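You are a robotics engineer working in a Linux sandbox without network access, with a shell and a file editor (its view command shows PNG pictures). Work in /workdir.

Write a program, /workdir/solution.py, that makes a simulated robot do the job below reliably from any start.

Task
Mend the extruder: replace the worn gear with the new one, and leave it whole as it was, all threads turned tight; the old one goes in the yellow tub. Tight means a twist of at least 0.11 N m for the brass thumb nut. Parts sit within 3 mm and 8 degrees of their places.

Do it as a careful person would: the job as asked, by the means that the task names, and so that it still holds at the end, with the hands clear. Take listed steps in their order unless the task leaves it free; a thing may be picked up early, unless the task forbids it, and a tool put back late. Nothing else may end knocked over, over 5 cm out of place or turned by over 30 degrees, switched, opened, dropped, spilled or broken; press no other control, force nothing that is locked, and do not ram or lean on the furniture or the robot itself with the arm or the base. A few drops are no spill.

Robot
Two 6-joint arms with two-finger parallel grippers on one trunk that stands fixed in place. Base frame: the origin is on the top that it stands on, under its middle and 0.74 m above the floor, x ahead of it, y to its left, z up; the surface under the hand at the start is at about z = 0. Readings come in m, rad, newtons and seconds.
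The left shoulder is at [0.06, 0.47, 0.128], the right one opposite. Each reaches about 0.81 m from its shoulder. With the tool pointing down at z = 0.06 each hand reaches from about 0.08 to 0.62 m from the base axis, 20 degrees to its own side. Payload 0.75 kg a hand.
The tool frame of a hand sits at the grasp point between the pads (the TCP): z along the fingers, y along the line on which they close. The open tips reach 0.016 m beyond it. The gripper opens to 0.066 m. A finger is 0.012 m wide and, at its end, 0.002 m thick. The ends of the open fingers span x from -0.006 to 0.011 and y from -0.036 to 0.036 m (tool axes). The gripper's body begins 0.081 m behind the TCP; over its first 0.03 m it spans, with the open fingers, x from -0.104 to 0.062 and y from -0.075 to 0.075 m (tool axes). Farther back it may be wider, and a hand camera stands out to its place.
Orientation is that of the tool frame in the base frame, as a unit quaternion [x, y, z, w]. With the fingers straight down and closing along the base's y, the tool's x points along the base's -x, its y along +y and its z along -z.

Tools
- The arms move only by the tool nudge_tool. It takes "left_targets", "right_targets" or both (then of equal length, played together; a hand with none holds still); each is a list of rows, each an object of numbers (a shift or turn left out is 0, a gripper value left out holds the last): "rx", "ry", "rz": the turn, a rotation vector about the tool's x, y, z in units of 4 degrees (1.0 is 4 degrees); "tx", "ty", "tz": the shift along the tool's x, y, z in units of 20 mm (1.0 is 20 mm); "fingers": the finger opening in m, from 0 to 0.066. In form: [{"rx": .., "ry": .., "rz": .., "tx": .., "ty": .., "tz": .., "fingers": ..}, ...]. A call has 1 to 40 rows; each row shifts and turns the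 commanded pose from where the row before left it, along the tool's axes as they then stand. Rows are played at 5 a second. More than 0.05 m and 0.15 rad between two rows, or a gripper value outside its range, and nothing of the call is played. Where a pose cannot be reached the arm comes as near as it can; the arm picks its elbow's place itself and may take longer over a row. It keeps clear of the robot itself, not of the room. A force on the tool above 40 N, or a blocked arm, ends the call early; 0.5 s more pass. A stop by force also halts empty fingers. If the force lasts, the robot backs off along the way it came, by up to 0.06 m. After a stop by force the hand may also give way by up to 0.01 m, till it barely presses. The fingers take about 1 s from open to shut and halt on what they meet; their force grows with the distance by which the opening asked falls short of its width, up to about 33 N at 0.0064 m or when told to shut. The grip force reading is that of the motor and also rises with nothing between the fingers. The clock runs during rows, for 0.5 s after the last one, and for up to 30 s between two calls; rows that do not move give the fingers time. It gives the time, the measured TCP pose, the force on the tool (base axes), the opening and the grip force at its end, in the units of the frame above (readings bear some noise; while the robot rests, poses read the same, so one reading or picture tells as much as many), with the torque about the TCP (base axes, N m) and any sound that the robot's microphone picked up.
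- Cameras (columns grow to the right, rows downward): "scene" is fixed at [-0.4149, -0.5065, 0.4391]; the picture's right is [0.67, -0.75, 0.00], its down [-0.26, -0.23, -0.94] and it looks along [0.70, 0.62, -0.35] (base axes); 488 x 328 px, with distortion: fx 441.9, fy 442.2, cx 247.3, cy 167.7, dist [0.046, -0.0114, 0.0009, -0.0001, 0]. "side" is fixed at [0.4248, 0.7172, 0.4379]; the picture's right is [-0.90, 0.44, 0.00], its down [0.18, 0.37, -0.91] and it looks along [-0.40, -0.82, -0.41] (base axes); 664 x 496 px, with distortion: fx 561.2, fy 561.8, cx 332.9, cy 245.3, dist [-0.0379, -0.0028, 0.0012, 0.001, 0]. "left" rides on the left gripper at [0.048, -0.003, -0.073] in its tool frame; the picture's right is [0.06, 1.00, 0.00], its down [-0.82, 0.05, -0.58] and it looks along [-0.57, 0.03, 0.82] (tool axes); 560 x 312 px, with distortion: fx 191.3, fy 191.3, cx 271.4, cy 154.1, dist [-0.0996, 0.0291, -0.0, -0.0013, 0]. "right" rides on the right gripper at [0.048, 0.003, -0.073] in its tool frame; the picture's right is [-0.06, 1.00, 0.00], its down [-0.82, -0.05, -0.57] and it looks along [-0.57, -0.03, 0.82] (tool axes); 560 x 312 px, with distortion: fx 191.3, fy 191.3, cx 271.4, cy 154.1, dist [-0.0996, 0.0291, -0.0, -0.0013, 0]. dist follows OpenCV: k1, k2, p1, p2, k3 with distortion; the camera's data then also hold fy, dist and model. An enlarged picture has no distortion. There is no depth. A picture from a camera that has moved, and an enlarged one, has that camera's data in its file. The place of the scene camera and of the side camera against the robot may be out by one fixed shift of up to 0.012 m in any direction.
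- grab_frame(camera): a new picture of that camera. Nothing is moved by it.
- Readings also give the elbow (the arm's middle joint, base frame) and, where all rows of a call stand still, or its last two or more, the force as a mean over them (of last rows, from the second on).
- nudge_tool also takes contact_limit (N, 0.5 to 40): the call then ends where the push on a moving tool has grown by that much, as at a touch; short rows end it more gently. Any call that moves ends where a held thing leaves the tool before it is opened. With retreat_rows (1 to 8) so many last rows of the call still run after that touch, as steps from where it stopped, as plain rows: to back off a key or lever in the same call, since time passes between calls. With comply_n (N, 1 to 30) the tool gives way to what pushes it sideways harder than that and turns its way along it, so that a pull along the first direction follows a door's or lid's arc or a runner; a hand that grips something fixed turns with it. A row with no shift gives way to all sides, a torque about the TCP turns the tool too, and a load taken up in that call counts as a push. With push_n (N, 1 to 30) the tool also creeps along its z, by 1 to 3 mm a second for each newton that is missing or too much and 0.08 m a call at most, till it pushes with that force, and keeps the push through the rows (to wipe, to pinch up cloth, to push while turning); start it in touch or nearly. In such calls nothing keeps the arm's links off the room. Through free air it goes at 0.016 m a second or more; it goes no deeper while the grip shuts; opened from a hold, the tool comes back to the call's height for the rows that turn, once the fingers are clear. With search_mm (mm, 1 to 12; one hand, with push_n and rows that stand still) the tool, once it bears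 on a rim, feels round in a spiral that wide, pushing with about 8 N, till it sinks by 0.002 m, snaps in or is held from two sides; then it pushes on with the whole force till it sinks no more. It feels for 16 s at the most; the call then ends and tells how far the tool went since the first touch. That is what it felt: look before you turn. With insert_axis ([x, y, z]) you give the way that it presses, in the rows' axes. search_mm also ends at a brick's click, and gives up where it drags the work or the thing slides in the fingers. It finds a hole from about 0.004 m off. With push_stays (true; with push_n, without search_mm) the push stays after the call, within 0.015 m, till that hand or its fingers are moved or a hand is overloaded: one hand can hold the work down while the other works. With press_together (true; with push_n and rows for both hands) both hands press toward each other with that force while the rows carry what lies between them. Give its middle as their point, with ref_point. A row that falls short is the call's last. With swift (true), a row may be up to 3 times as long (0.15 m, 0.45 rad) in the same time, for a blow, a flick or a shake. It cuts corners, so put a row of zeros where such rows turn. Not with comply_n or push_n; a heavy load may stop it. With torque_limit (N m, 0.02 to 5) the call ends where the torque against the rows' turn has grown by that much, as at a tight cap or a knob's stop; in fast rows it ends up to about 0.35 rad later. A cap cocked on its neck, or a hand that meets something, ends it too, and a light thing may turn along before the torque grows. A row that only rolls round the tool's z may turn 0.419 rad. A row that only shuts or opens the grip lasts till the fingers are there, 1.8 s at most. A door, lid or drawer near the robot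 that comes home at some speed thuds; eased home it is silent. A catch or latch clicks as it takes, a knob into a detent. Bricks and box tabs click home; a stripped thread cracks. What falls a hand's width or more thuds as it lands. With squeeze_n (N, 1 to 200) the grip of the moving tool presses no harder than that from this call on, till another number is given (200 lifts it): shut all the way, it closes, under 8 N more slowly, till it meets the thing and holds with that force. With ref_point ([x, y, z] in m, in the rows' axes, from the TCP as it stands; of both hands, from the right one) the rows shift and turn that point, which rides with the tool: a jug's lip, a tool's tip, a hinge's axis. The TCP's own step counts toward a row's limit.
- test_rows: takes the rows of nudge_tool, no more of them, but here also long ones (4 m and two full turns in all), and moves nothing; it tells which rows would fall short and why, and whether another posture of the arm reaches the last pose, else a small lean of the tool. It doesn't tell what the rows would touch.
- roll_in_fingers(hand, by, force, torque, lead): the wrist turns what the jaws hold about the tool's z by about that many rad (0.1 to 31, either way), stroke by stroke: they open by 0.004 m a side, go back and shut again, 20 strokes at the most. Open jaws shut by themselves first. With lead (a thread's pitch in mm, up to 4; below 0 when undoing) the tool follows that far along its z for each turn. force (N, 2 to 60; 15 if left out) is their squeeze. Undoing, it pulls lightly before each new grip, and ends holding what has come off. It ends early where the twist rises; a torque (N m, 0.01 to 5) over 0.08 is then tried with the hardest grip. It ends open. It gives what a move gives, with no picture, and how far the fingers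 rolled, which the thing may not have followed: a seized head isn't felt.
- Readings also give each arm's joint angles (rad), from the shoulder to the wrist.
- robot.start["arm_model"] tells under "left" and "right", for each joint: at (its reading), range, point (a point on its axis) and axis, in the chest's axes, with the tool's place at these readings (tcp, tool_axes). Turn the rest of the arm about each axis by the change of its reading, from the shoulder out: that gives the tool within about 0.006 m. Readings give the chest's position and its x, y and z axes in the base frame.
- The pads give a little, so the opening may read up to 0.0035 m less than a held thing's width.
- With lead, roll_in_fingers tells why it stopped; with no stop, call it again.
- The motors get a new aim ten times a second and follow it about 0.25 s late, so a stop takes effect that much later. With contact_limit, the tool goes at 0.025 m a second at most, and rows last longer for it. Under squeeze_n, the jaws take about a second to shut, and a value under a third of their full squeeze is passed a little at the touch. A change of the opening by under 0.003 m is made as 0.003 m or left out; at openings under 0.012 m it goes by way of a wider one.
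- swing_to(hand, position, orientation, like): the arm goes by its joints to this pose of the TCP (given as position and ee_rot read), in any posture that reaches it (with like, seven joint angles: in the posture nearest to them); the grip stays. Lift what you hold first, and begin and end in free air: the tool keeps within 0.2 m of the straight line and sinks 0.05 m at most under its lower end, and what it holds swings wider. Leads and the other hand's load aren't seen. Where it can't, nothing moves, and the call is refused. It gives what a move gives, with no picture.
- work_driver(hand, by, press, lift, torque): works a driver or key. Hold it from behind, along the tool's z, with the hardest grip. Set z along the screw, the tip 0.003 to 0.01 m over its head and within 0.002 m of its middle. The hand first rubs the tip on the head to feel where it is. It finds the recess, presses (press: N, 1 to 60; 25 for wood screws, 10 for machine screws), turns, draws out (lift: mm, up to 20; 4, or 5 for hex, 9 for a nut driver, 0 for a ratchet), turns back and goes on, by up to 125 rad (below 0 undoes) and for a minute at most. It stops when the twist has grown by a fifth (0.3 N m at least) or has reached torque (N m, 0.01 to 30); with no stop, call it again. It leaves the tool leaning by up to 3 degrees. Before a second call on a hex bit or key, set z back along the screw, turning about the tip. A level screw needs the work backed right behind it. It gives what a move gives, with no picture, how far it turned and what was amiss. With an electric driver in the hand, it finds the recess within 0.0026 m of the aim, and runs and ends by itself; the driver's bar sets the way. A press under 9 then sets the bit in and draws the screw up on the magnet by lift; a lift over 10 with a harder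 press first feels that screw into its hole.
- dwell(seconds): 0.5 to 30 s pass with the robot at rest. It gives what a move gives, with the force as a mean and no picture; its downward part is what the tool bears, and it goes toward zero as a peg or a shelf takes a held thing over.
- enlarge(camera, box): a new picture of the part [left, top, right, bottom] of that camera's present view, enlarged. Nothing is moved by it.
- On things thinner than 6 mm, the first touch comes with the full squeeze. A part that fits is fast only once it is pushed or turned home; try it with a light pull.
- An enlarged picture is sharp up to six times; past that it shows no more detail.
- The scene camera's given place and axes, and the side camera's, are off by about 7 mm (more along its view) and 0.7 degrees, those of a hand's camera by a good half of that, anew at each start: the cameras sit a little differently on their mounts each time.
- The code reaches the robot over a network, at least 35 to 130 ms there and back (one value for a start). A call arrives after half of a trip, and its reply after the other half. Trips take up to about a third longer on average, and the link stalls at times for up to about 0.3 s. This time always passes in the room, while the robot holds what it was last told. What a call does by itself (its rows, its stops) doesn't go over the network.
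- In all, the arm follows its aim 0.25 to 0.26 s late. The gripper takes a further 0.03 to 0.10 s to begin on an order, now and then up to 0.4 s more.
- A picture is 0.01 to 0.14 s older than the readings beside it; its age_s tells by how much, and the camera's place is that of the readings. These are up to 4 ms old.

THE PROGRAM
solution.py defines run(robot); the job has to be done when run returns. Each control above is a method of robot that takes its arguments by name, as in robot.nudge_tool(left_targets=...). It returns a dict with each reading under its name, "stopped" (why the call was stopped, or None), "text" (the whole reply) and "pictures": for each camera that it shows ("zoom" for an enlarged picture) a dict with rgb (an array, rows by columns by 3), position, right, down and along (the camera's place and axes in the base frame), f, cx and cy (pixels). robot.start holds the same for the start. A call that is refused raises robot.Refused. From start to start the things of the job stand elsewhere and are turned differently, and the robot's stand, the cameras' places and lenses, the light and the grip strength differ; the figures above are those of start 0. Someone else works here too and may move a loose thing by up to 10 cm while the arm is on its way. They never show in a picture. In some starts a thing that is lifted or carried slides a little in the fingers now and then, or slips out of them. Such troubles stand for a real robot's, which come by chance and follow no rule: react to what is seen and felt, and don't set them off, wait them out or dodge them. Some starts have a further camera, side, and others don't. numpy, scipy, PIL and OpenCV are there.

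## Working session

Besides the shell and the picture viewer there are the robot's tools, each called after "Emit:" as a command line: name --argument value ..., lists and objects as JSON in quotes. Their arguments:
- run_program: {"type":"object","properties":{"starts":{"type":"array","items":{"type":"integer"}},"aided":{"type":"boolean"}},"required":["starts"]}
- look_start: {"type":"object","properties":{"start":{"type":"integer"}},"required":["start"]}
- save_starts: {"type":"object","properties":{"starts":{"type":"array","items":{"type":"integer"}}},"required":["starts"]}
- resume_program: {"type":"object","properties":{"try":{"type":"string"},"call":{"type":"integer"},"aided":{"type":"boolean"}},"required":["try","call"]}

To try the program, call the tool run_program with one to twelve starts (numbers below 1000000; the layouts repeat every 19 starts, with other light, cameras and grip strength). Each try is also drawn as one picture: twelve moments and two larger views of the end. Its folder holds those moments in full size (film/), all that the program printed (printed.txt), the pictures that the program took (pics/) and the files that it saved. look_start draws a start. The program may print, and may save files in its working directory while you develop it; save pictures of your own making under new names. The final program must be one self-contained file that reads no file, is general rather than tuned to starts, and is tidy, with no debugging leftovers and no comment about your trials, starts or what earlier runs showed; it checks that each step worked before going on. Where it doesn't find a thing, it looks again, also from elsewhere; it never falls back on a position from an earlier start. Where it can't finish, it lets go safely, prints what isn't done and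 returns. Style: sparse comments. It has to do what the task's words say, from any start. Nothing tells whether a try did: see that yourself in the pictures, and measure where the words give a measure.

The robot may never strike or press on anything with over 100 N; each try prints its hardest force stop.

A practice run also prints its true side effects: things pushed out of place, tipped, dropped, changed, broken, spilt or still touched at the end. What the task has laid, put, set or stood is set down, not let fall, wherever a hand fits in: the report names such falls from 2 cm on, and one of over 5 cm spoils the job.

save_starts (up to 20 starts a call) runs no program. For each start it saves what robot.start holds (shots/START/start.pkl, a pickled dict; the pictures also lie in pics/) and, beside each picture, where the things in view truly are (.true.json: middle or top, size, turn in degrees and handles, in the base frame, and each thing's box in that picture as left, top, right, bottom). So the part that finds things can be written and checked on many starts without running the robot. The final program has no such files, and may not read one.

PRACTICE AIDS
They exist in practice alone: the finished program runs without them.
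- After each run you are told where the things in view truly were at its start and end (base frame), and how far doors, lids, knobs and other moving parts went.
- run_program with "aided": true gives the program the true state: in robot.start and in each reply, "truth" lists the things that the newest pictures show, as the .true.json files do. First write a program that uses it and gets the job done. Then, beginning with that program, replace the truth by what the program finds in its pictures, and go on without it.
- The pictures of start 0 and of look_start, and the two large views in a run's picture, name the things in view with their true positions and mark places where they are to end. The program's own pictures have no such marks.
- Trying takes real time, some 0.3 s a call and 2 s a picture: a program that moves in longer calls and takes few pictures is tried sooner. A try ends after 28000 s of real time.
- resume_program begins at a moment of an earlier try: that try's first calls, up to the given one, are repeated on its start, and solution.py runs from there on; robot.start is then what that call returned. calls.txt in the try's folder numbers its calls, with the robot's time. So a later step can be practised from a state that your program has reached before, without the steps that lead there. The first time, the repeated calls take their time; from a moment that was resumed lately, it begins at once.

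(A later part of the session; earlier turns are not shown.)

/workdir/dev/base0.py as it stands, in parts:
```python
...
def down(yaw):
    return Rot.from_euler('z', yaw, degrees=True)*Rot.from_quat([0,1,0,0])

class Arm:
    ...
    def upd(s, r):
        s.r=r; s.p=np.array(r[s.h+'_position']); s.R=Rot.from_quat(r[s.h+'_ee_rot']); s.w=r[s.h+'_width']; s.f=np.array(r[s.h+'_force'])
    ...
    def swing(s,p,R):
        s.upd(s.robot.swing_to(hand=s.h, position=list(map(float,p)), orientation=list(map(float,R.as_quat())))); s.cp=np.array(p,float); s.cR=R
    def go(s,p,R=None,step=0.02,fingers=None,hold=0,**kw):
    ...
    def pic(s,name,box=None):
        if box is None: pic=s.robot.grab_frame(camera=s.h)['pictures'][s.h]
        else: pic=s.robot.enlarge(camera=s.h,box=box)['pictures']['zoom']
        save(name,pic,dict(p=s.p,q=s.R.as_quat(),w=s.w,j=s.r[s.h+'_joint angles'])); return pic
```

```bash
cd /workdir; cat > dev/kin0.py <<'EOF'
import numpy as np
from scipy.spatial.transform import Rotation as Rot
J=[0,1,3,4,5,6]
class Kin:
    def __init__(s,m,chest=np.array([0,0,0.128])):
        s.at=np.array(m['at'])[J]; s.pt=np.array(m['point'])[J]+chest; s.ax=np.array(m['axis'])[J]; s.ax/=np.linalg.norm(s.ax,axis=1)[:,None]
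        s.tcp=np.array(m['tcp'])+chest; s.R0=Rot.from_matrix(np.array(m['tool_axes']).T).as_matrix()
    def fk(s,q):
        R=np.eye(3); t=np.zeros(3); A=[];P=[]
        for i in range(6):
            A.append(R@s.ax[i]); P.append(R@s.pt[i]+t)
            Ri=Rot.from_rotvec(s.ax[i]*(q[i]-s.at[i])).as_matrix()
            t=t+R@(s.pt[i]-Ri@s.pt[i]); R=R@Ri
        p=R@s.tcp+t; A=np.array(A)
        return p,R@s.R0,np.vstack([np.cross(A,p-np.array(P)).T,A.T])
    def ik(s,p,R,q):
        q=np.array(q,float)
        for i in range(20):
            p0,R0,Jm=s.fk(q); e=np.r_[p-p0,Rot.from_matrix(R@R0.T).as_rotvec()]
            q+=np.linalg.solve(Jm,e)
            if np.abs(e).max()<1e-9: break
        return q
EOF
cat > dev/an1.py <<'EOF'
import pickle,sys; sys.path.insert(0,'dev')
from kin0 import *
np.set_printoptions(precision=1,suppress=True,linewidth=220,formatter={'float':lambda v:'%6.1f'%v})
log,am=pickle.load(open('runs/006_start4/log.pkl','rb'))
k=Kin(am['right']); q0=None
for tag,cp,cq,r in log:
    qj=np.array(r['right_joint angles'])[J]
    qm=k.ik(np.array(r['right_position']),Rot.from_quat(r['right_ee_rot']).as_matrix(),qj)
    qc=k.ik(cp,Rot.from_quat(cq).as_matrix(),qj)
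    if tag=='down': q0=qc
    if q0 is None: continue
    Jm=k.fk(qm)[2]
    tau=Jm.T@np.r_[r['right_force'],r['right_wrist_torque']]
    print('%-6s'%tag,'%5.1f'%r['time'],'cmd',(qc-q0)*1e3,'q',(qj-q0)*1e3,'c-q',(qc-qj)*1e3,'tau10',tau*10, 'pos',(np.array(r['right_position'])-log[1][1])*1e3)
EOF
python3 dev/an1.py
```

```text
down     4.8 cmd [   0.0    0.0    0.0    0.0    0.0    0.0] q [  -1.7   15.9   -4.5    1.2    5.9   -2.3] c-q [   1.7  -15.9    4.5   -1.2   -5.9    2.3] tau10 [  -3.1  -15.2  -27.6   -1.2  -13.5   -1.2] pos [   0.8   -0.1   -6.5]
dwell    7.0 cmd [   0.0   -0.0    0.0    0.0   -0.0    0.0] q [  -1.7   15.9   -1.5    1.2    3.9   -0.3] c-q [   1.7  -15.9    1.5   -1.2   -3.9    0.3] tau10 [  -1.6  -10.9  -24.8   -0.8  -13.1   -1.1] pos [   0.7   -0.2   -7.2]
dwell    9.2 cmd [   0.0   -0.0    0.0    0.0   -0.0    0.0] q [  -1.7   15.9   -1.5   -0.8    3.9   -0.3] c-q [   1.7  -15.9    1.5    0.8   -3.9    0.3] tau10 [  -2.6  -10.5  -21.9   -0.7  -11.2   -0.9] pos [   0.6   -0.3   -7.5]
dwell   11.3 cmd [   0.0    0.0    0.0    0.0    0.0    0.0] q [  -1.7   15.9    0.5   -0.8    3.9   -0.3] c-q [   1.7  -15.9   -0.5    0.8   -3.9    0.3] tau10 [  -5.5   -5.8  -13.8   -2.1   -7.2   -0.8] pos [   0.5   -0.5   -7.7]
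dwell   13.5 cmd [   0.0    0.0    0.0    0.0    0.0    0.0] q [  -1.7   15.9    0.5   -0.8    3.9   -0.3] c-q [   1.7  -15.9   -0.5    0.8   -3.9    0.3] tau10 [  -2.4   -5.9  -13.1   -1.1   -6.6   -1.1] pos [   0.2   -0.4   -7.9]
zero    14.5 cmd [   0.0    0.0    0.0    0.0    0.0    0.0] q [  -1.7   15.9    0.5   -0.8    3.9   -0.3] c-q [   1.7  -15.9   -0.5    0.8   -3.9    0.3] tau10 [  -1.4   -5.7  -13.2   -0.8   -7.1   -1.5] pos [   0.1   -0.5   -7.9]
zero    15.3 cmd [   0.0    0.0    0.0    0.0    0.0    0.0] q [  -1.7   15.9    2.5   -0.8    3.9   -0.3] c-q [   1.7  -15.9   -2.5    0.8   -3.9    0.3] tau10 [   0.8   -8.2  -12.6    0.5   -5.3   -0.8] pos [   0.1   -0.5   -8.0]
zero    16.2 cmd [   0.0    0.0   -0.0   -0.0    0.0    0.0] q [   0.3   15.9    2.5   -0.8    3.9   -0.3] c-q [  -0.3  -15.9   -2.5    0.8   -3.9    0.3] tau10 [  -2.8   -6.5  -14.6   -1.6   -7.7   -1.0] pos [   0.0   -0.5   -8.1]
zero    17.1 cmd [   0.0    0.0   -0.0   -0.0    0.0    0.0] q [   0.3   15.9    2.5   -0.8    3.9   -0.3] c-q [  -0.3  -15.9   -2.5    0.8   -3.9    0.3] tau10 [  -0.7   -5.1   -8.5   -0.4   -3.6   -0.7] pos [   0.0   -0.6   -8.1]
zero7   19.3 cmd [   0.0   -0.0    0.0   -0.0    0.0    0.0] q [   0.3   15.9    2.5   -0.8    2.9   -0.3] c-q [  -0.3  -15.9   -2.5    0.8   -2.9    0.3] tau10 [  -0.7   -2.3   -9.0   -0.7   -5.2   -1.0] pos [  -0.1   -0.7   -8.2]
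zero7   21.3 cmd [   0.0   -0.0    0.0   -0.0    0.0    0.0] q [   0.3   15.9    2.5   -0.8    2.9   -0.3] c-q [  -0.3  -15.9   -2.5    0.8   -2.9    0.3] tau10 [  -2.7    0.2   -4.4   -1.0   -3.3   -0.6] pos [  -0.1   -0.7   -8.3]
zero7   23.4 cmd [   0.0    0.0   -0.0    0.0    0.0   -0.0] q [   0.3   15.9    3.5   -0.8    2.9   -0.3] c-q [  -0.3  -15.9   -3.5    0.8   -2.9    0.3] tau10 [   0.3   -4.5   -8.0    0.1   -3.8   -0.8] pos [  -0.2   -0.8   -8.4]
swing0  24.3 cmd [   0.0    0.0   -0.0    0.0    0.0   -0.0] q [   0.3   15.9    3.5   -0.8    2.9   -0.3] c-q [  -0.3  -15.9   -3.5    0.8   -2.9    0.3] tau10 [   0.6   -5.5  -19.2   -0.1  -11.6   -1.0] pos [  -0.3   -1.2   -8.4]
swing0  25.1 cmd [   0.0    0.0   -0.0    0.0    0.0   -0.0] q [   0.3   15.9    3.5   -0.8    2.9   -0.3] c-q [  -0.3  -15.9   -3.5    0.8   -2.9    0.3] tau10 [   1.5   -4.8  -18.1    0.5  -10.9   -0.7] pos [  -0.3   -1.2   -8.4]
swing0  26.0 cmd [   0.0    0.0   -0.0    0.0    0.0   -0.0] q [   0.3   15.9    3.5   -0.8    2.9   -0.3] c-q [  -0.3  -15.9   -3.5    0.8   -2.9    0.3] tau10 [  -2.4   -9.3  -20.7   -1.2  -10.6   -0.9] pos [  -0.4   -1.3   -8.5]
tiny    26.9 cmd [  -0.0   -0.0   -0.0   -0.0    0.0    0.0] q [   0.3   15.9    3.5   -0.8    2.9   -0.3] c-q [  -0.3  -15.9   -3.5    0.8   -2.9    0.3] tau10 [  -4.9   -3.9  -17.2   -2.1  -10.6   -0.8] pos [  -0.4   -1.3   -8.6]
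tiny    27.8 cmd [  -0.0   -0.0   -0.1   -0.0    0.1    0.0] q [   0.3   15.9    3.5   -0.8    2.9   -0.3] c-q [  -0.3  -15.9   -3.6    0.8   -2.8    0.3] tau10 [  -3.5   -2.9  -14.9   -1.4   -9.6   -0.4] pos [  -0.4   -1.4   -8.6]
tiny    28.6 cmd [  -0.0   -0.0   -0.1   -0.0    0.1    0.0] q [   0.3   15.9    5.5   -0.8    2.9   -0.3] c-q [  -0.3  -15.9   -5.6    0.8   -2.8    0.3] tau10 [  -1.4   -6.2  -16.0   -0.8   -8.7   -0.8] pos [  -0.5   -1.4   -8.7]
tiny    29.5 cmd [  -0.0   -0.0   -0.1   -0.0    0.1    0.0] q [   0.3   15.9    5.5   -0.8    2.9   -0.3] c-q [  -0.3  -16.0   -5.6    0.8   -2.8    0.3] tau10 [  -0.1  -11.8  -18.2    0.1   -7.6   -0.6] pos [  -0.5   -1.5   -8.7]
rand    30.9 cmd [   0.6   -3.4   -1.4   -3.8    2.6   -1.8] q [   0.3   15.9    5.5   -0.8    3.9   -0.3] c-q [   0.2  -19.3   -6.9   -3.0   -1.3   -1.5] tau10 [   1.7    0.8   -9.1    1.7   -7.0    0.3] pos [  -0.4   -1.5   -8.8]
dwell   33.1 cmd [   0.6   -3.4   -1.4   -3.8    2.6   -1.8] q [   0.3   15.9    5.5   -0.8    3.9   -0.3] c-q [   0.2  -19.3   -6.9   -3.0   -1.3   -1.5] tau10 [  -3.0   -1.4  -10.6   -0.3   -7.0    0.2] pos [  -0.4   -1.6   -8.8]
rand    34.5 cmd [  -2.4   20.8  -25.1   -8.2   12.2   -1.7] q [   0.3   26.9   -3.5   -5.8    9.9   -0.3] c-q [  -2.7   -6.1  -21.6   -2.4    2.3   -1.4] tau10 [  -0.8   11.3   42.8    0.8   27.6    0.8] pos [   0.7   -1.3  -11.5]
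rand    35.9 cmd [  16.6   -5.6   21.0   -6.1  -11.3   20.0] q [  14.3   24.9   24.5   -5.8  -13.1   14.7] c-q [   2.3  -30.5   -3.5   -0.2    1.8    5.3] tau10 [  -7.7   -2.2  -38.2   -3.4  -27.9   -1.2] pos [  -5.7   -1.3  -18.9]
rand    37.3 cmd [   0.3    3.5   -4.2   -1.3  -11.4   -2.3] q [   3.3   24.9   16.5   -0.8  -15.1    2.7] c-q [  -3.0  -21.4  -20.7   -0.5    3.7   -5.0] tau10 [   4.7   16.6   21.9    1.8    8.0    1.0] pos [  -1.5   -0.1  -16.1]
rand    38.6 cmd [  -2.8    9.3   -6.9   -6.0    3.3   -3.7] q [   0.3   24.9    7.5   -3.8    3.9   -0.3] c-q [  -3.1  -15.7  -14.4   -2.2   -0.6   -3.4] tau10 [   0.9   13.2   24.7    0.8   13.0    1.3] pos [  -0.4   -2.3  -13.5]
dwell   40.9 cmd [  -2.8    9.3   -6.9   -6.0    3.3   -3.7] q [   0.3   24.9    5.5   -3.8    3.9   -0.3] c-q [  -3.1  -15.7  -12.4   -2.2   -0.6   -3.4] tau10 [   2.1    6.5    8.9    1.2    4.5    0.9] pos [  -0.1   -2.0  -13.2]
rand    42.3 cmd [   4.5   -7.9   13.6    3.1   -9.2    1.2] q [   3.3   21.9   16.5    1.2   -6.1    0.7] c-q [   1.1  -29.9   -2.9    1.9   -3.1    0.5] tau10 [   1.5   -0.1  -28.3   -0.4  -22.8   -0.3] pos [  -2.2   -1.5  -14.7]
rand    43.6 cmd [   6.2  -15.1   15.1   -5.5  -14.6   -5.2] q [   3.3   15.9   16.5   -2.8  -11.1   -0.3] c-q [   2.8  -31.0   -1.4   -2.7   -3.5   -4.9] tau10 [  -3.5    6.9  -17.4   -0.6  -18.0    0.7] pos [  -1.4   -0.9  -12.4]
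rand    45.0 cmd [ -10.9   17.0  -29.0   10.1   18.5  -27.7] q [  -6.7   26.9  -13.5    8.2   17.9  -20.3] c-q [  -4.2   -9.9  -15.5    1.9    0.6   -7.4] tau10 [  -1.0   12.1   39.5   -0.7   24.1    1.3] pos [   1.3   -0.3   -8.1]
rand    46.4 cmd [  -6.7   25.9  -43.8   -3.4   26.9  -11.5] q [  -6.7   31.9  -25.5   -0.8   24.9  -16.3] c-q [  -0.0   -6.0  -18.3   -2.6    2.0    4.8] tau10 [  -4.5   15.6   45.1   -1.9   27.1   -1.3] pos [   3.4    0.4   -7.0]
dwell   48.6 cmd [  -6.7   25.9  -43.8   -3.4   26.9  -11.5] q [  -6.7   33.9  -27.5   -0.8   24.9  -16.3] c-q [  -0.0   -8.0  -16.3   -2.6    2.0    4.8] tau10 [   0.4   11.2   36.9    0.1   22.7   -1.1] pos [   3.5    0.8   -6.8]
rand    50.0 cmd [  12.0   -7.1    6.5   -7.2   -7.7   18.2] q [   5.3   26.9    3.5   -3.8   -4.1   11.7] c-q [   6.6  -34.1    3.0   -3.4   -3.6    6.5] tau10 [  -4.0   -4.0  -40.0   -1.5  -28.7   -1.0] pos [  -1.7    1.1  -13.0]
rand    51.4 cmd [  -0.4  -12.4    1.3    1.1   15.7    1.6] q [   2.3   15.9    5.5    2.2   12.9    6.7] c-q [  -2.7  -28.3   -4.2   -1.0    2.8   -5.2] tau10 [   1.3    2.6  -20.5    1.5  -18.3    0.9] pos [  -2.9   -3.4   -9.4]
rand    52.7 cmd [  -4.3   30.3  -53.4   -5.7   39.8   -9.2] q [   0.3   38.9  -36.5   -3.8   42.9   -4.3] c-q [  -4.7   -8.6  -16.9   -1.9   -3.1   -4.9] tau10 [   5.8   14.9   43.6    3.7   26.1    1.4] pos [   1.1    0.7   -6.9]
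rand    54.1 cmd [  -3.8    0.8  -19.7   -8.7   27.0  -10.3] q [   0.3   29.9  -15.5   -7.8   28.9   -4.3] c-q [  -4.2  -29.1   -4.2   -0.8   -1.9   -6.0] tau10 [   1.9   -4.9  -39.7    2.0  -28.2    1.0] pos [   1.0   -1.9   -9.0]
dwell   56.4 cmd [  -3.8    0.8  -19.7   -8.7   27.0  -10.3] q [   0.3   27.9  -13.5   -7.8   28.9   -4.3] c-q [  -4.2  -27.1   -6.2   -0.8   -1.9   -6.0] tau10 [   0.7   -4.2  -37.3    1.6  -27.1    0.7] pos [   1.1   -2.2   -8.9]
rand    57.7 cmd [   6.0   22.9  -37.4   -4.5   18.3   15.3] q [   0.3   29.9  -17.5   -7.8   17.9    4.7] c-q [   5.7   -7.1  -19.9    3.3    0.4   10.6] tau10 [   1.2    8.1   35.3   -1.0   24.9   -1.2] pos [   1.4    0.5   -8.1]
rand    59.1 cmd [  10.3   -7.4    5.3   -2.3   -9.7   -3.0] q [   7.3   24.9    5.5   -3.8   -6.1    2.7] c-q [   2.9  -32.3   -0.2    1.6   -3.6   -5.7] tau10 [  -2.1   -2.0  -39.5   -0.6  -29.2    1.0] pos [  -2.2    1.0  -12.8]
rand    60.5 cmd [   5.3   19.9  -26.4   -0.1   12.8   -3.0] q [   7.3   24.9   -4.5   -5.8    7.9    0.7] c-q [  -2.1   -5.1  -21.9    5.7    4.9   -3.7] tau10 [   1.7   13.1   42.3    0.4   25.7    0.1] pos [  -2.1    0.7  -10.0]
rand    61.8 cmd [  -2.3    5.1    5.6   -0.1    1.2  -10.2] q [   5.3   24.9    9.5   -5.8   -1.1   -0.3] c-q [  -7.6  -19.8   -3.9    5.7    2.3   -9.9] tau10 [   4.4   -9.3  -31.9    2.1  -19.4    1.2] pos [  -2.1   -1.1  -13.9]
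dwell   64.1 cmd [  -2.3    5.1    5.6   -0.1    1.2  -10.2] q [   5.3   24.9   10.5   -3.8   -1.1   -0.3] c-q [  -7.6  -19.8   -4.9    3.7    2.3   -9.9] tau10 [   4.2   -4.5  -27.0    2.2  -18.1    1.2] pos [  -2.1   -1.4  -14.1]
rand    65.5 cmd [   2.5   -7.1    2.0   -8.9   12.8   -1.4] q [   5.3   21.9   10.5   -5.8    9.9   -0.3] c-q [  -2.8  -29.0   -8.5   -3.1    2.9   -1.1] tau10 [   2.0    9.0  -18.0    2.1  -19.4    1.2] pos [  -2.8   -3.7  -13.2]
rand    66.8 cmd [  14.9   -3.9   11.7   -0.3   -8.9   13.4] q [  10.3   21.9   19.5   -2.8  -11.1   11.7] c-q [   4.6  -25.9   -7.8    2.5    2.2    1.6] tau10 [  -4.1   -5.9  -39.6   -2.6  -27.6   -0.6] pos [  -4.9   -0.4  -15.8]
rand    68.2 cmd [  -9.7   -9.2   -0.3    8.4    6.5  -20.0] q [  -3.7   19.9   17.5    2.2    5.9  -11.3] c-q [  -6.0  -29.1  -17.9    6.2    0.6   -8.7] tau10 [   1.1   20.8   12.8    0.1   -1.7    0.8] pos [  -0.8   -5.6  -14.1]
rand    69.5 cmd [  -0.9   18.7  -29.7   -4.9   21.4    5.9] q [  -3.7   21.9   -6.5   -0.8   16.9   -6.3] c-q [   2.8   -3.3  -23.2   -4.1    4.5   12.2] tau10 [  -3.4   11.3   38.2   -1.2   24.5   -1.2] pos [   1.0   -2.2   -7.7]
dwell   71.8 cmd [  -0.9   18.7  -29.7   -4.9   21.4    5.9] q [  -3.7   21.9   -6.5   -0.8   16.9   -6.3] c-q [   2.8   -3.3  -23.2   -4.1    4.5   12.2] tau10 [  -0.0    4.5   30.0    0.6   21.1   -0.8] pos [   1.2   -1.9   -7.6]
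rand    73.1 cmd [  14.0    1.9    2.7  -10.7    0.5   13.3] q [   9.3   21.9    5.5   -9.8    3.9    6.7] c-q [   4.7  -20.0   -2.8   -0.8   -3.4    6.6] tau10 [  -4.1  -11.0  -28.5   -2.3  -15.9   -1.3] pos [  -3.1   -0.8  -11.3]
rand    74.5 cmd [  -5.1   11.8  -18.1   13.5    2.4  -16.0] q [  -3.7   21.9    3.5   11.2   -1.1  -14.3] c-q [  -1.4  -10.2  -21.6    2.3    3.5   -1.7] tau10 [   2.0   15.0   36.4    0.4   21.7    1.0] pos [  -1.4   -0.2  -11.2]
rand    75.8 cmd [  15.6    2.0   -6.6    3.9    2.4   12.0] q [   7.3   21.9    3.5   11.2   -1.1    2.7] c-q [   8.3  -20.0  -10.1   -7.2    3.5    9.3] tau10 [  -5.5    0.0   -4.3   -1.8   -3.1   -0.5] pos [  -5.4    1.4  -11.2]
rand    77.2 cmd [   0.0   -0.6   19.9   -6.4  -20.8   -7.7] q [   2.3   21.9   21.5   -2.8  -20.1   -7.3] c-q [  -2.3  -22.5   -1.6   -3.6   -0.6   -0.4] tau10 [   2.4  -14.0  -30.1    2.6  -15.7    1.6] pos [  -0.8   -0.5  -15.9]
dwell   79.4 cmd [   0.0   -0.6   19.9   -6.4  -20.8   -7.7] q [   2.3   21.9   21.5   -2.8  -20.1   -7.3] c-q [  -2.3  -22.5   -1.6   -3.6   -0.6   -0.4] tau10 [   2.4   -4.7  -21.9    2.6  -13.8    1.2] pos [  -0.8   -0.8  -16.1]
rand    80.8 cmd [   2.6    3.7    2.7   -1.4   -2.6   14.7] q [   2.3   21.9   21.5   -2.8   -8.1    2.7] c-q [   0.3  -18.2  -18.8    1.4    5.5   12.0] tau10 [  -2.1   16.6   18.3   -2.6    4.8   -1.6] pos [  -1.6   -3.1  -16.0]
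rand    82.1 cmd [  -1.0   15.5  -12.0   -2.6   15.9    1.8] q [   2.3   21.9   10.5   -2.8    9.9    0.7] c-q [  -3.3   -6.4  -22.5    0.2    6.0    1.1] tau10 [   1.2   12.6   35.0    0.8   20.6    1.2] pos [  -1.9   -3.6  -13.1]
rand    83.5 cmd [   2.5   -6.3   -8.8    0.5   15.7   14.4] q [   2.3   21.9    5.5   -2.8   17.9    6.7] c-q [   0.2  -28.2  -14.3    3.3   -2.2    7.7] tau10 [  -3.7   21.2   24.4   -3.2    7.2   -1.2] pos [  -2.1   -4.1  -11.2]
rand    84.9 cmd [ -11.1   15.4  -34.7    7.0   21.4  -14.8] q [  -6.7   22.9  -17.5    6.2   19.9  -11.3] c-q [  -4.4   -7.5  -17.2    0.9    1.6   -3.6] tau10 [   1.3   15.9   41.9    0.2   24.2    0.8] pos [   2.0   -0.3   -5.3]
dwell   87.1 cmd [ -11.1   15.4  -34.7    7.0   21.4  -14.8] q [  -6.7   22.9  -18.5    6.2   19.9  -11.3] c-q [  -4.4   -7.5  -16.2    0.9    1.6   -3.6] tau10 [   4.4   10.4   37.3    1.6   23.3    1.3] pos [   2.2    0.0   -5.1]
rand    88.5 cmd [   1.0   -6.2   24.4  -12.0  -31.1    4.8] q [  -4.7   22.9   23.5   -5.8  -25.1   -0.3] c-q [   5.7  -29.2    0.9   -6.2   -6.0    5.1] tau10 [  -0.4   -8.4  -41.5   -0.5  -27.4   -0.9] pos [   3.4   -1.8  -17.3]
rand    89.9 cmd [   0.6  -11.8   11.7   -3.9    0.4   -3.0] q [  -3.7   17.9   23.5   -5.8    0.9   -0.3] c-q [   4.3  -29.7  -11.8    1.9   -0.5   -2.7] tau10 [   1.1   14.9   -4.3   -0.2  -12.0    0.3] pos [   0.6   -6.2  -14.9]
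rand    91.2 cmd [  12.9   10.8  -20.2  -16.1    8.0   25.3] q [   7.3   17.9    0.5  -12.8    5.9   20.7] c-q [   5.6   -7.2  -20.7   -3.3    2.1    4.6] tau10 [  -5.5   12.1   40.2   -1.7   24.6   -1.0] pos [  -1.2   -0.2   -8.1]
rand    92.6 cmd [  -4.6   -7.4   14.1   -5.2  -22.6    0.9] q [   2.3   17.9   16.5   -9.8  -20.1    4.7] c-q [  -6.9  -25.3   -2.4    4.6   -2.5   -3.8] tau10 [   1.4   -8.9  -33.7    0.2  -21.4    1.3] pos [   1.0    0.1  -12.7]
dwell   94.9 cmd [  -4.6   -7.4   14.1   -5.2  -22.6    0.9] q [   2.3   17.9   16.5   -9.8  -20.1    4.7] c-q [  -6.9  -25.3   -2.4    4.6   -2.5   -3.8] tau10 [   3.8   -4.9  -26.7    0.8  -17.9    0.8] pos [   1.0   -0.2  -12.8]
rand    96.2 cmd [  10.2    5.4   -1.6  -13.9   -3.3    6.2] q [   7.3   15.9   16.5  -14.8   -8.1    4.7] c-q [   2.9  -10.6  -18.2    0.9    4.8    1.5] tau10 [  -2.2    8.3   19.3   -0.3    9.7   -0.4] pos [  -0.8   -1.8  -12.8]
rand    97.6 cmd [  -2.9    3.9   -7.7   -7.2   12.2  -13.1] q [   0.3   17.9   12.5   -7.8    7.9  -11.3] c-q [  -3.3  -14.1  -20.2    0.6    4.3   -1.8] tau10 [   2.2   13.5   24.1    0.8   10.7    0.9] pos [   0.2   -4.8  -11.9]
rand    99.0 cmd [   4.2   21.4  -25.2    0.1   -1.1   -0.4] q [   0.3   26.9   -4.5    1.2    0.9   -7.3] c-q [   3.8   -5.6  -20.7   -1.1   -2.0    6.9] tau10 [  -1.6   14.7   43.1   -2.2   27.6   -1.5] pos [   0.5    1.4  -10.9]
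rand   100.4 cmd [  -4.5  -20.6   40.4    7.7  -43.1   10.3] q [   0.3    8.9   44.5    2.2  -43.1    7.7] c-q [  -4.9  -29.6   -4.1    5.5    0.1    2.6] tau10 [   4.0   -1.4  -38.6    0.1  -28.4   -1.3] pos [  -1.2   -2.1  -17.0]
dwell  102.6 cmd [  -4.5  -20.6   40.4    7.7  -43.1   10.3] q [   0.3    8.9   45.5    2.2  -44.1    7.7] c-q [  -4.9  -29.6   -5.1    5.5    1.1    2.6] tau10 [  -0.4   -4.6  -38.0   -1.7  -26.3   -1.4] pos [  -1.2   -2.5  -17.4]
rand   104.0 cmd [   0.6   -0.2    5.2   11.3  -12.6    0.2] q [   0.3    8.9   31.5    9.2  -22.1    2.7] c-q [   0.3   -9.1  -26.3    2.1    9.5   -2.5] tau10 [   1.0   14.9   36.3   -0.5   19.6    0.3] pos [  -2.9   -2.7  -13.2]
rand   105.4 cmd [  -1.5   -0.6    7.9    5.0    7.1  -14.9] q [  -1.7    8.9   30.5    8.2    0.9   -9.3] c-q [   0.2   -9.5  -22.6   -3.2    6.2   -5.6] tau10 [   1.1    2.4   11.0    2.3    8.0    1.3] pos [  -3.7   -6.2  -12.4]
rand   106.8 cmd [  16.7  -13.9   39.3  -26.3  -25.9   29.9] q [  14.3    7.9   45.5  -21.8  -31.1   25.7] c-q [   2.4  -21.9   -6.2   -4.5    5.2    4.2] tau10 [   2.2   -4.3  -34.8    1.0  -23.7   -0.8] pos [  -3.4   -4.1  -17.3]
rswing 107.8 cmd [ -13.9    6.2  -18.2   11.9   20.6  -16.9] q [  -8.7   14.9   -1.5    4.2   21.9   -7.3] c-q [  -5.3   -8.7  -16.7    7.7   -1.2   -9.6] tau10 [   2.7   13.3   44.5    1.0   27.6    1.0] pos [   1.4   -4.5   -6.2]
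rswing 108.8 cmd [   8.6   31.9  -46.3   -1.7   24.1    9.1] q [   3.3   38.9  -27.5   -0.8   24.9    2.7] c-q [   5.3   -7.0  -18.8   -0.9   -0.8    6.4] tau10 [  -1.7   17.8   45.0   -0.3   25.9   -1.1] pos [  -0.9    2.6   -9.4]
rswing 109.8 cmd [  -7.5  -12.3   10.6   -2.7   -6.5   -8.4] q [  -1.7   17.9    9.5   -2.8   -4.1   -0.3] c-q [  -5.8  -30.2    1.1    0.1   -2.4   -8.2] tau10 [   5.1   -8.6  -42.3    3.3  -28.2    1.1] pos [   1.2   -1.4  -11.4]
rswing 110.9 cmd [  14.2   22.2  -27.2   -9.3    5.8   18.1] q [   9.3   26.9   -6.5   -7.8    2.9   11.7] c-q [   4.9   -4.8  -20.7   -1.5    2.9    6.4] tau10 [   1.2    6.5   36.7    1.0   24.8   -0.9] pos [  -1.9    2.3  -10.6]
rswing 111.9 cmd [   6.6    6.9   -4.5  -11.3   -4.7   14.7] q [  12.3   29.9   -6.5  -12.8    0.9   13.7] c-q [  -5.7  -23.1    2.0    1.5   -5.6    1.0] tau10 [   5.0  -12.9  -33.7    2.1  -19.2   -0.7] pos [  -2.3    3.1  -11.5]
rswing 112.9 cmd [  -9.8   26.9  -33.9  -11.1   14.3   -8.3] q [  -4.7   31.9  -10.5  -12.8    7.9   -2.3] c-q [  -5.1   -5.0  -23.4    1.7    6.4   -6.0] tau10 [   0.1   11.8   42.3    1.2   26.4    1.5] pos [   5.4    0.0  -11.5]
rswing 114.0 cmd [  -5.1  -12.0   31.3    7.4  -28.8   -3.2] q [  -4.7   21.9   28.5    8.2  -22.1   -4.3] c-q [  -0.4  -33.9    2.8   -0.8   -6.6    1.1] tau10 [  -2.4   -4.2  -41.8   -1.3  -29.7    0.7] pos [   0.3   -2.5  -17.7]
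rswing 114.9 cmd [   3.6   -4.1   35.8   -7.9  -35.5   12.9] q [  -4.7   17.9   33.5   -2.8  -29.1    2.7] c-q [   8.3  -22.0    2.3   -5.1   -6.3   10.2] tau10 [   2.3   -5.8  -19.6    1.3  -12.4   -0.8] pos [   1.6   -3.0  -18.3]
```

```bash
cd /workdir; cat dev/base0.py dev/kin0.py > solution.py; cat >> solution.py <<'EOF'
def run(robot):
    tr={t['name']:t for t in robot.start['truth'] if 'centre' in t}
    c=np.array(tr['extruder motor']['centre'])*[1,1,0]; yaw=tr['extruder motor']['yaw']
    L=Arm(robot,'left'); A=Arm(robot,'right')
    if c[1]>0: L,A=A,L
    L.swing([0.2,0.38 if L.h=='left' else -0.38,0.25],down(0))
    k=Kin(robot.start['arm_model'][A.h])
    log=[]
    def lg(tag,pic=False):
        r=dict(A.r); r.pop('truth',None); log.append((tag,A.cp.copy(),A.cR.as_quat(),r))
        if pic: A.pic('p%03d'%(len(log)-1),[175,20,375,132])
    A.swing(c+[0,0,0.2],down(yaw+90)); lg('swing')
    A.go(c+[0,0,0.15]); lg('down',1)
    q0=k.ik(A.cp,A.cR.as_matrix(),np.array(A.r[A.h+'_joint angles'])[J])
    for j,st in ((4,1.5),(3,1.5),(0,1.5),(1,3),(2,3)):
        for i,v in enumerate(list(range(1,11))+list(range(9,-11,-1))+list(range(-9,1))):
            q=q0.copy(); q[j]+=v*st*1e-3
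            p,R,_=k.fk(q); A.go(p,Rot.from_matrix(R)); lg('j%d'%j,i%2==1)
    pickle.dump((log,robot.start['arm_model'],A.h),open('log.pkl','wb'))
EOF
```

```text
(no output)
```

Emit:
run_program --starts '[4,9]' --aided true

```text
start 4: the program ran to its end; ended at 185 s after 304 calls; force stops 0; side effects: none; picture: runs/007_start4/film.png
truly, at the start (base frame, m): extruder motor middle [0.214, -0.04, 0.053], turned -102.0 degrees; idler lever middle [0.203, -0.053, 0.06], turned -102.0 degrees; aluminium spacer middle [0.202, -0.021, 0.06], turned -102.0 degrees; heat sink middle [0.214, -0.04, 0.076], turned -102.0 degrees; cooling fan middle [0.214, -0.04, 0.087], turned -102.0 degrees; fan guard middle [0.214, -0.04, 0.095], turned -102.0 degrees; new gear middle [0.289, 0.274, 0.012], turned -80.0 degrees; brass thumb nut middle [0.202, -0.021, 0.104], turned -102.0 degrees; brass thumb nut middle [0.226, -0.058, 0.104], turned -102.0 degrees; worn gear middle [0.214, -0.04, 0.06], turned -102.0 degrees; yellow tub top [0.245, -0.247, 0.004], turned -95.0 degrees; yellow tub middle [0.245, -0.247, 0.015], turned -95.0 degrees; extruder leaflet middle [0.49, -0.031, 0.133], turned -88.0 degrees; spare part dish middle [0.289, 0.274, 0.006], turned -80.0 degrees; teal t-shirt middle [0.407, -0.552, 0.048], its own corners (two of the hem, then the upper outer ends) [[0.313, -0.561, 0.007], [0.417, -0.534, 0.006], [0.326, -0.682, 0.016], [0.338, -0.493, 0.005]], the middle of its top edge [0.517, -0.585, 0.009], 12% lying open
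truly, at the end (base frame, m): extruder motor middle [0.214, -0.04, 0.053], turned -102.0 degrees; idler lever middle [0.203, -0.053, 0.06], turned -102.0 degrees; aluminium spacer middle [0.202, -0.021, 0.06], turned -102.0 degrees; heat sink middle [0.214, -0.04, 0.076], turned -102.0 degrees; cooling fan middle [0.214, -0.04, 0.087], turned -102.0 degrees; fan guard middle [0.214, -0.04, 0.095], turned -102.0 degrees; new gear middle [0.289, 0.274, 0.012], turned -80.0 degrees; brass thumb nut middle [0.202, -0.021, 0.104], turned -102.0 degrees; brass thumb nut middle [0.226, -0.058, 0.104], turned -102.0 degrees; worn gear middle [0.214, -0.04, 0.06], turned -102.0 degrees; yellow tub top [0.245, -0.247, 0.004], turned -95.0 degrees; yellow tub middle [0.245, -0.247, 0.015], turned -95.0 degrees; extruder leaflet middle [0.49, -0.031, 0.133], turned -88.0 degrees; spare part dish middle [0.289, 0.274, 0.006], turned -80.0 degrees

start 9: the program ran to its end; ended at 170 s after 304 calls; force stops 0; side effects: none; picture: runs/007_start9/film.png
truly, at the start (base frame, m): extruder motor middle [0.195, 0.066, 0.053], turned -123.0 degrees; idler lever middle [0.18, 0.057, 0.06], turned -123.0 degrees; aluminium spacer middle [0.19, 0.087, 0.06], turned -123.0 degrees; heat sink middle [0.195, 0.066, 0.076], turned -123.0 degrees; cooling fan middle [0.195, 0.066, 0.087], turned -123.0 degrees; fan guard middle [0.195, 0.066, 0.095], turned -123.0 degrees; new gear middle [0.188, 0.273, 0.012], turned -79.0 degrees; brass thumb nut middle [0.19, 0.087, 0.104], turned -123.0 degrees; brass thumb nut middle [0.2, 0.044, 0.104], turned -123.0 degrees; worn gear middle [0.195, 0.066, 0.06], turned -123.0 degrees; extruder leaflet middle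 [0.392, 0.04, 0.133], turned -89.0 degrees; spare part dish middle [0.188, 0.273, 0.006], turned -79.0 degrees; yellow tub middle [0.178, -0.26, 0.015], turned -103.0 degrees
truly, at the end (base frame, m): extruder motor middle [0.195, 0.066, 0.053], turned -123.0 degrees; idler lever middle [0.18, 0.057, 0.06], turned -123.0 degrees; aluminium spacer middle [0.19, 0.087, 0.06], turned -123.0 degrees; heat sink middle [0.195, 0.066, 0.076], turned -123.0 degrees; cooling fan middle [0.195, 0.066, 0.087], turned -123.0 degrees; fan guard middle [0.195, 0.066, 0.095], turned -123.0 degrees; new gear middle [0.188, 0.273, 0.012], turned -79.0 degrees; brass thumb nut middle [0.19, 0.087, 0.104], turned -123.0 degrees; brass thumb nut middle [0.2, 0.044, 0.104], turned -123.0 degrees; worn gear middle [0.195, 0.066, 0.06], turned -123.0 degrees; yellow tub top [0.178, -0.26, 0.004], turned -103.0 degrees; extruder leaflet middle [0.392, 0.04, 0.133], turned -89.0 degrees; spare part dish middle [0.188, 0.273, 0.006], turned -79.0 degrees; yellow tub middle [0.178, -0.26, 0.015], turned -103.0 degrees; teal t-shirt middle [0.307, -0.552, 0.048], its own corners (two of the hem, then the upper outer ends) [[0.213, -0.561, 0.007], [0.317, -0.534, 0.006], [0.226, -0.682, 0.016], [0.238, -0.493, 0.005]], the middle of its top edge [0.417, -0.585, 0.009], 12% lying open; wash basket middle [0.315, -0.575, 0.043], turned -90.0 degrees
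```

```bash
cd /workdir; python3 -c "import matplotlib; print(matplotlib.__version__)"; cat > dev/an2.py <<'EOF'
import pickle,sys,cv2; sys.path.insert(0,'dev')
from kin0 import *
img=np.full((2*360,5*380,3),255,np.uint8)
cols=[(0,0,255),(0,160,0),(255,0,0),(0,160,160),(160,0,160),(100,100,100)]
for si,s in enumerate((4,9)):
    log,am,h=pickle.load(open(f'runs/007_start{s}/log.pkl','rb'))
    k=Kin(am[h]); D={}
    for tag,cp,cq,r in log:
        qj=np.array(r[h+'_joint angles'])[J]
        qm=k.ik(np.array(r[h+'_position']),Rot.from_quat(r[h+'_ee_rot']).as_matrix(),qj)
        qc=k.ik(cp,Rot.from_quat(cq).as_matrix(),qj)
        if tag=='down': q0=qc
        if tag[0]=='j': D.setdefault(int(tag[1]),[]).append(((qc-q0)*1e3,(qj-q0)*1e3))
    for j,v in D.items():
        v=np.array(v); ox,oy=j*380+10,si*360+200
        cv2.line(img,(ox,oy),(ox+360,oy),(200,200,200)); cv2.putText(img,f'start {s} joint {j}',(ox,oy-180),0,0.5,(0,0,0))
        cv2.polylines(img,[np.c_[ox+np.arange(len(v))*9,oy-v[:,0,j]*4].astype(np.int32)],False,(0,0,0),1)
        for i in range(6): cv2.polylines(img,[np.c_[ox+np.arange(len(v))*9,oy-v[:,1,i]*4].astype(np.int32)],False,cols[i],3 if i==j else 1)
cv2.imwrite('pics/m.png',img)
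EOF
python3 dev/an2.py
```

```text
Traceback (most recent call last):
  File "<string>", line 1, in <module>
    import matplotlib; print(matplotlib.__version__)
    ^^^^^^^^^^^^^^^^^
ModuleNotFoundError: No module named 'matplotlib'
```

View /workdir/pics/m.png

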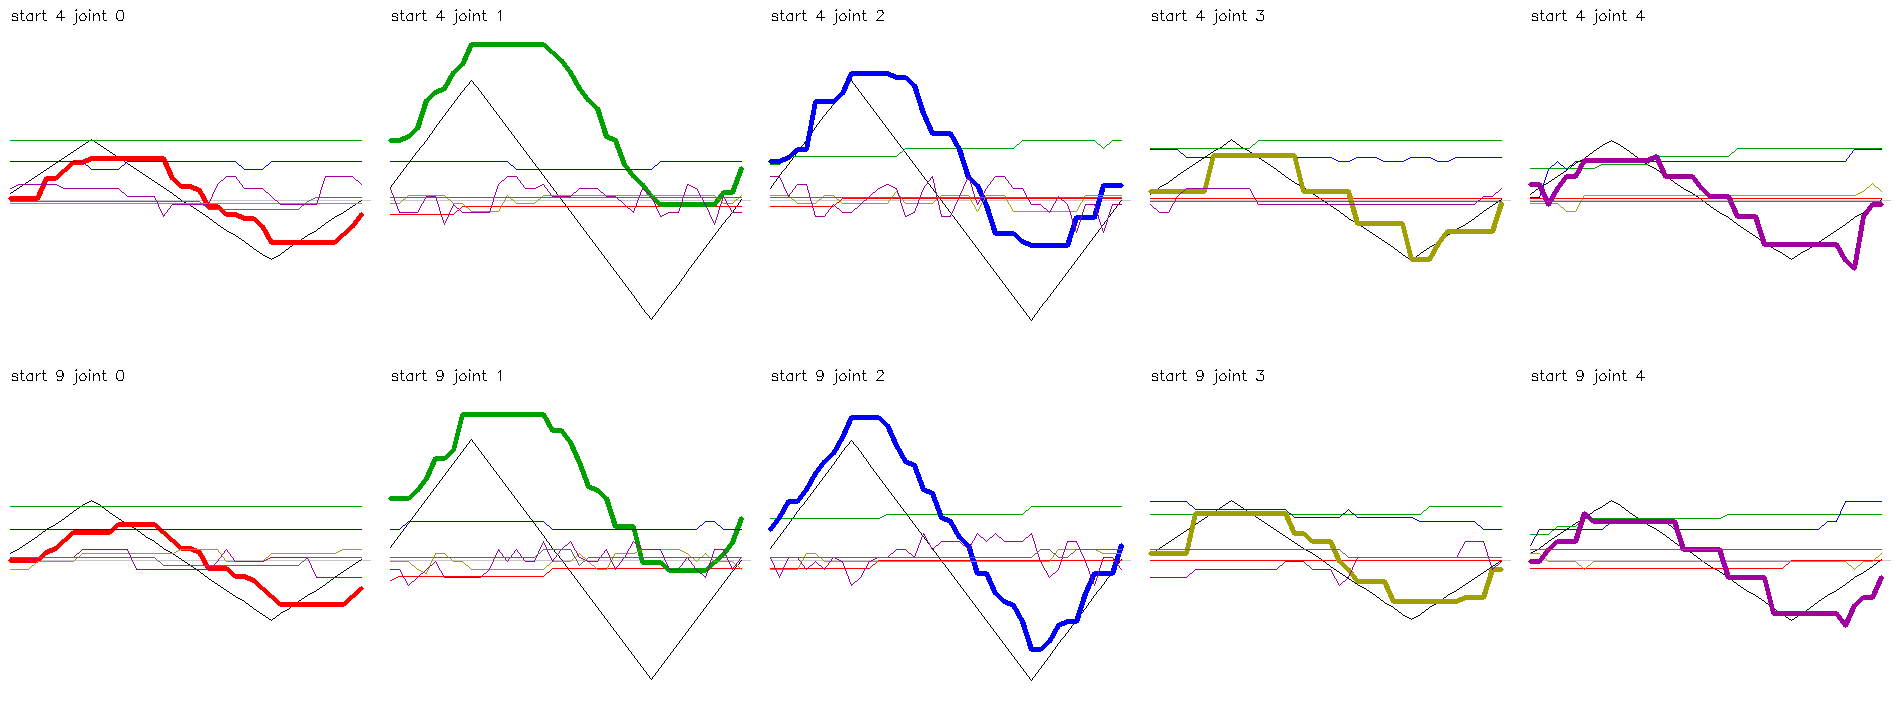

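```bash
cd /workdir; cat dev/base0.py dev/kin0.py > solution.py; cat >> solution.py <<'EOF'
def path(A,poses,**kw):
    rows=[]; p0,R0=A.cp,A.cR
    for p,R in poses:
        t=R0.inv().apply(p-p0)/0.02; r=np.degrees((R0.inv()*R).as_rotvec())/4
        rows.append({k:float(v) for k,v in zip(('tx','ty','tz','rx','ry','rz'),np.r_[t,r])}); p0,R0=p,R
    A.upd(A.robot.nudge_tool(**{A.h+'_targets':rows},**kw)); A.cp,A.cR=p0,R0
def run(robot):
    tr={t['name']:t for t in robot.start['truth'] if 'centre' in t}
    c=np.array(tr['extruder motor']['centre'])*[1,1,0]; yaw=tr['extruder motor']['yaw']
    L=Arm(robot,'left'); A=Arm(robot,'right')
    if c[1]>0: L,A=A,L
    L.swing([0.2,0.38 if L.h=='left' else -0.38,0.25],down(0))
    k=Kin(robot.start['arm_model'][A.h])
    log=[]
    def lg(tag,pic=False):
        r=dict(A.r); r.pop('truth',None); log.append((tag,A.cp.copy(),A.cR.as_quat(),r))
        if pic: A.pic('p%03d'%(len(log)-1),[175,20,375,132])
    A.swing(c+[0,0,0.2],down(yaw+90)); lg('swing')
    A.go(c+[0,0,0.155]); lg('down',1)
    q0=k.ik(A.cp,A.cR.as_matrix(),np.array(A.r[A.h+'_joint angles'])[J])
    def P(dq):
        p,R,_=k.fk(q0+np.array(dq)*1e-3); return p,Rot.from_matrix(R)
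    back=np.array([-15,-35,35,15,-15,-20.])
    rng=np.random.default_rng(1)
    for i in range(8):
        path(A,[P(back),P(back),P(back*0.5),P(back*0)]); lg('same',1)
    for i in range(8):
        d=rng.normal(size=6)*4
        path(A,[P(d+back),P(d+back),P(d+back*0.5),P(d)]); lg('diff',1)
    for i in range(8):
        d=rng.normal(size=6)*4
        path(A,[P(d+back*a) for a in (1,1,.8,.6,.45,.3,.2,.1,.05,0)]); lg('slow',1)
    amp=np.array([10,22,-22,10,10,14.])
    for i in range(8):
        d=rng.normal(size=6)*4
        path(A,[P(d+amp*a) for a in (1,-.95,.9,-.85,.8,-.75,.7,-.65,.6,-.55,.5,-.45,.4,-.3,0)]); lg('wig1',1)
    for i in range(8):
        d=rng.normal(size=6)*4
        path(A,[P(d+amp*a) for a in (1,1,-.85,-.85,.7,.7,-.6,-.6,.5,.5,-.4,-.4,.3,.3,0)]); lg('wig2',1)
    pickle.dump((log,robot.start['arm_model'],A.h),open('log.pkl','wb'))
EOF
```

```text
(no output)
```

Emit:
run_program --starts '[4,9]' --aided true

```text
start 4: the program ran to its end; ended at 113 s after 84 calls; force stops 0; side effects: none; picture: runs/008_start4/film.png
truly, at the start (base frame, m): extruder motor middle [0.214, -0.04, 0.053], turned -102.0 degrees; idler lever middle [0.203, -0.053, 0.06], turned -102.0 degrees; aluminium spacer middle [0.202, -0.021, 0.06], turned -102.0 degrees; heat sink middle [0.214, -0.04, 0.076], turned -102.0 degrees; cooling fan middle [0.214, -0.04, 0.087], turned -102.0 degrees; fan guard middle [0.214, -0.04, 0.095], turned -102.0 degrees; new gear middle [0.289, 0.274, 0.012], turned -80.0 degrees; brass thumb nut middle [0.202, -0.021, 0.104], turned -102.0 degrees; brass thumb nut middle [0.226, -0.058, 0.104], turned -102.0 degrees; worn gear middle [0.214, -0.04, 0.06], turned -102.0 degrees; yellow tub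 top [0.245, -0.247, 0.004], turned -95.0 degrees; yellow tub middle [0.245, -0.247, 0.015], turned -95.0 degrees; extruder leaflet middle [0.49, -0.031, 0.133], turned -88.0 degrees; spare part dish middle [0.289, 0.274, 0.006], turned -80.0 degrees; teal t-shirt middle [0.407, -0.552, 0.048], its own corners (two of the hem, then the upper outer ends) [[0.313, -0.561, 0.007], [0.417, -0.534, 0.006], [0.326, -0.682, 0.016], [0.338, -0.493, 0.005]], the middle of its top edge [0.517, -0.585, 0.009], 12% lying open
truly, at the end (base frame, m): extruder motor middle [0.214, -0.04, 0.053], turned -102.0 degrees; idler lever middle [0.203, -0.053, 0.06], turned -102.0 degrees; aluminium spacer middle [0.202, -0.021, 0.06], turned -102.0 degrees; heat sink middle [0.214, -0.04, 0.076], turned -102.0 degrees; cooling fan middle [0.214, -0.04, 0.087], turned -102.0 degrees; fan guard middle [0.214, -0.04, 0.095], turned -102.0 degrees; new gear middle [0.289, 0.274, 0.012], turned -80.0 degrees; brass thumb nut middle [0.202, -0.021, 0.104], turned -102.0 degrees; brass thumb nut middle [0.226, -0.058, 0.104], turned -102.0 degrees; worn gear middle [0.214, -0.04, 0.06], turned -102.0 degrees; yellow tub top [0.245, -0.247, 0.004], turned -95.0 degrees; yellow tub middle [0.245, -0.247, 0.015], turned -95.0 degrees; extruder leaflet middle [0.49, -0.031, 0.133], turned -88.0 degrees; spare part dish middle [0.289, 0.274, 0.006], turned -80.0 degrees

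start 9: the program ran to its end; ended at 109 s after 84 calls; force stops 0; side effects: none; picture: runs/008_start9/film.png
truly, at the start (base frame, m): extruder motor middle [0.195, 0.066, 0.053], turned -123.0 degrees; idler lever middle [0.18, 0.057, 0.06], turned -123.0 degrees; aluminium spacer middle [0.19, 0.087, 0.06], turned -123.0 degrees; heat sink middle [0.195, 0.066, 0.076], turned -123.0 degrees; cooling fan middle [0.195, 0.066, 0.087], turned -123.0 degrees; fan guard middle [0.195, 0.066, 0.095], turned -123.0 degrees; new gear middle [0.188, 0.273, 0.012], turned -79.0 degrees; brass thumb nut middle [0.19, 0.087, 0.104], turned -123.0 degrees; brass thumb nut middle [0.2, 0.044, 0.104], turned -123.0 degrees; worn gear middle [0.195, 0.066, 0.06], turned -123.0 degrees; extruder leaflet middle [0.392, 0.04, 0.133], turned -89.0 degrees; spare part dish middle [0.188, 0.273, 0.006], turned -79.0 degrees; yellow tub middle [0.178, -0.26, 0.015], turned -103.0 degrees
truly, at the end (base frame, m): extruder motor middle [0.195, 0.066, 0.053], turned -123.0 degrees; idler lever middle [0.18, 0.057, 0.06], turned -123.0 degrees; aluminium spacer middle [0.19, 0.087, 0.06], turned -123.0 degrees; heat sink middle [0.195, 0.066, 0.076], turned -123.0 degrees; cooling fan middle [0.195, 0.066, 0.087], turned -123.0 degrees; fan guard middle [0.195, 0.066, 0.095], turned -123.0 degrees; new gear middle [0.188, 0.273, 0.012], turned -79.0 degrees; brass thumb nut middle [0.19, 0.087, 0.104], turned -123.0 degrees; brass thumb nut middle [0.2, 0.044, 0.104], turned -123.0 degrees; worn gear middle [0.195, 0.066, 0.06], turned -123.0 degrees; yellow tub top [0.178, -0.26, 0.004], turned -103.0 degrees; extruder leaflet middle [0.392, 0.04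, 0.133], turned -89.0 degrees; spare part dish middle [0.188, 0.273, 0.006], turned -79.0 degrees; yellow tub middle [0.178, -0.26, 0.015], turned -103.0 degrees; teal t-shirt middle [0.307, -0.552, 0.048], its own corners (two of the hem, then the upper outer ends) [[0.213, -0.561, 0.007], [0.317, -0.534, 0.006], [0.226, -0.682, 0.016], [0.238, -0.493, 0.005]], the middle of its top edge [0.417, -0.585, 0.009], 12% lying open; wash basket middle [0.315, -0.575, 0.043], turned -90.0 degrees
```

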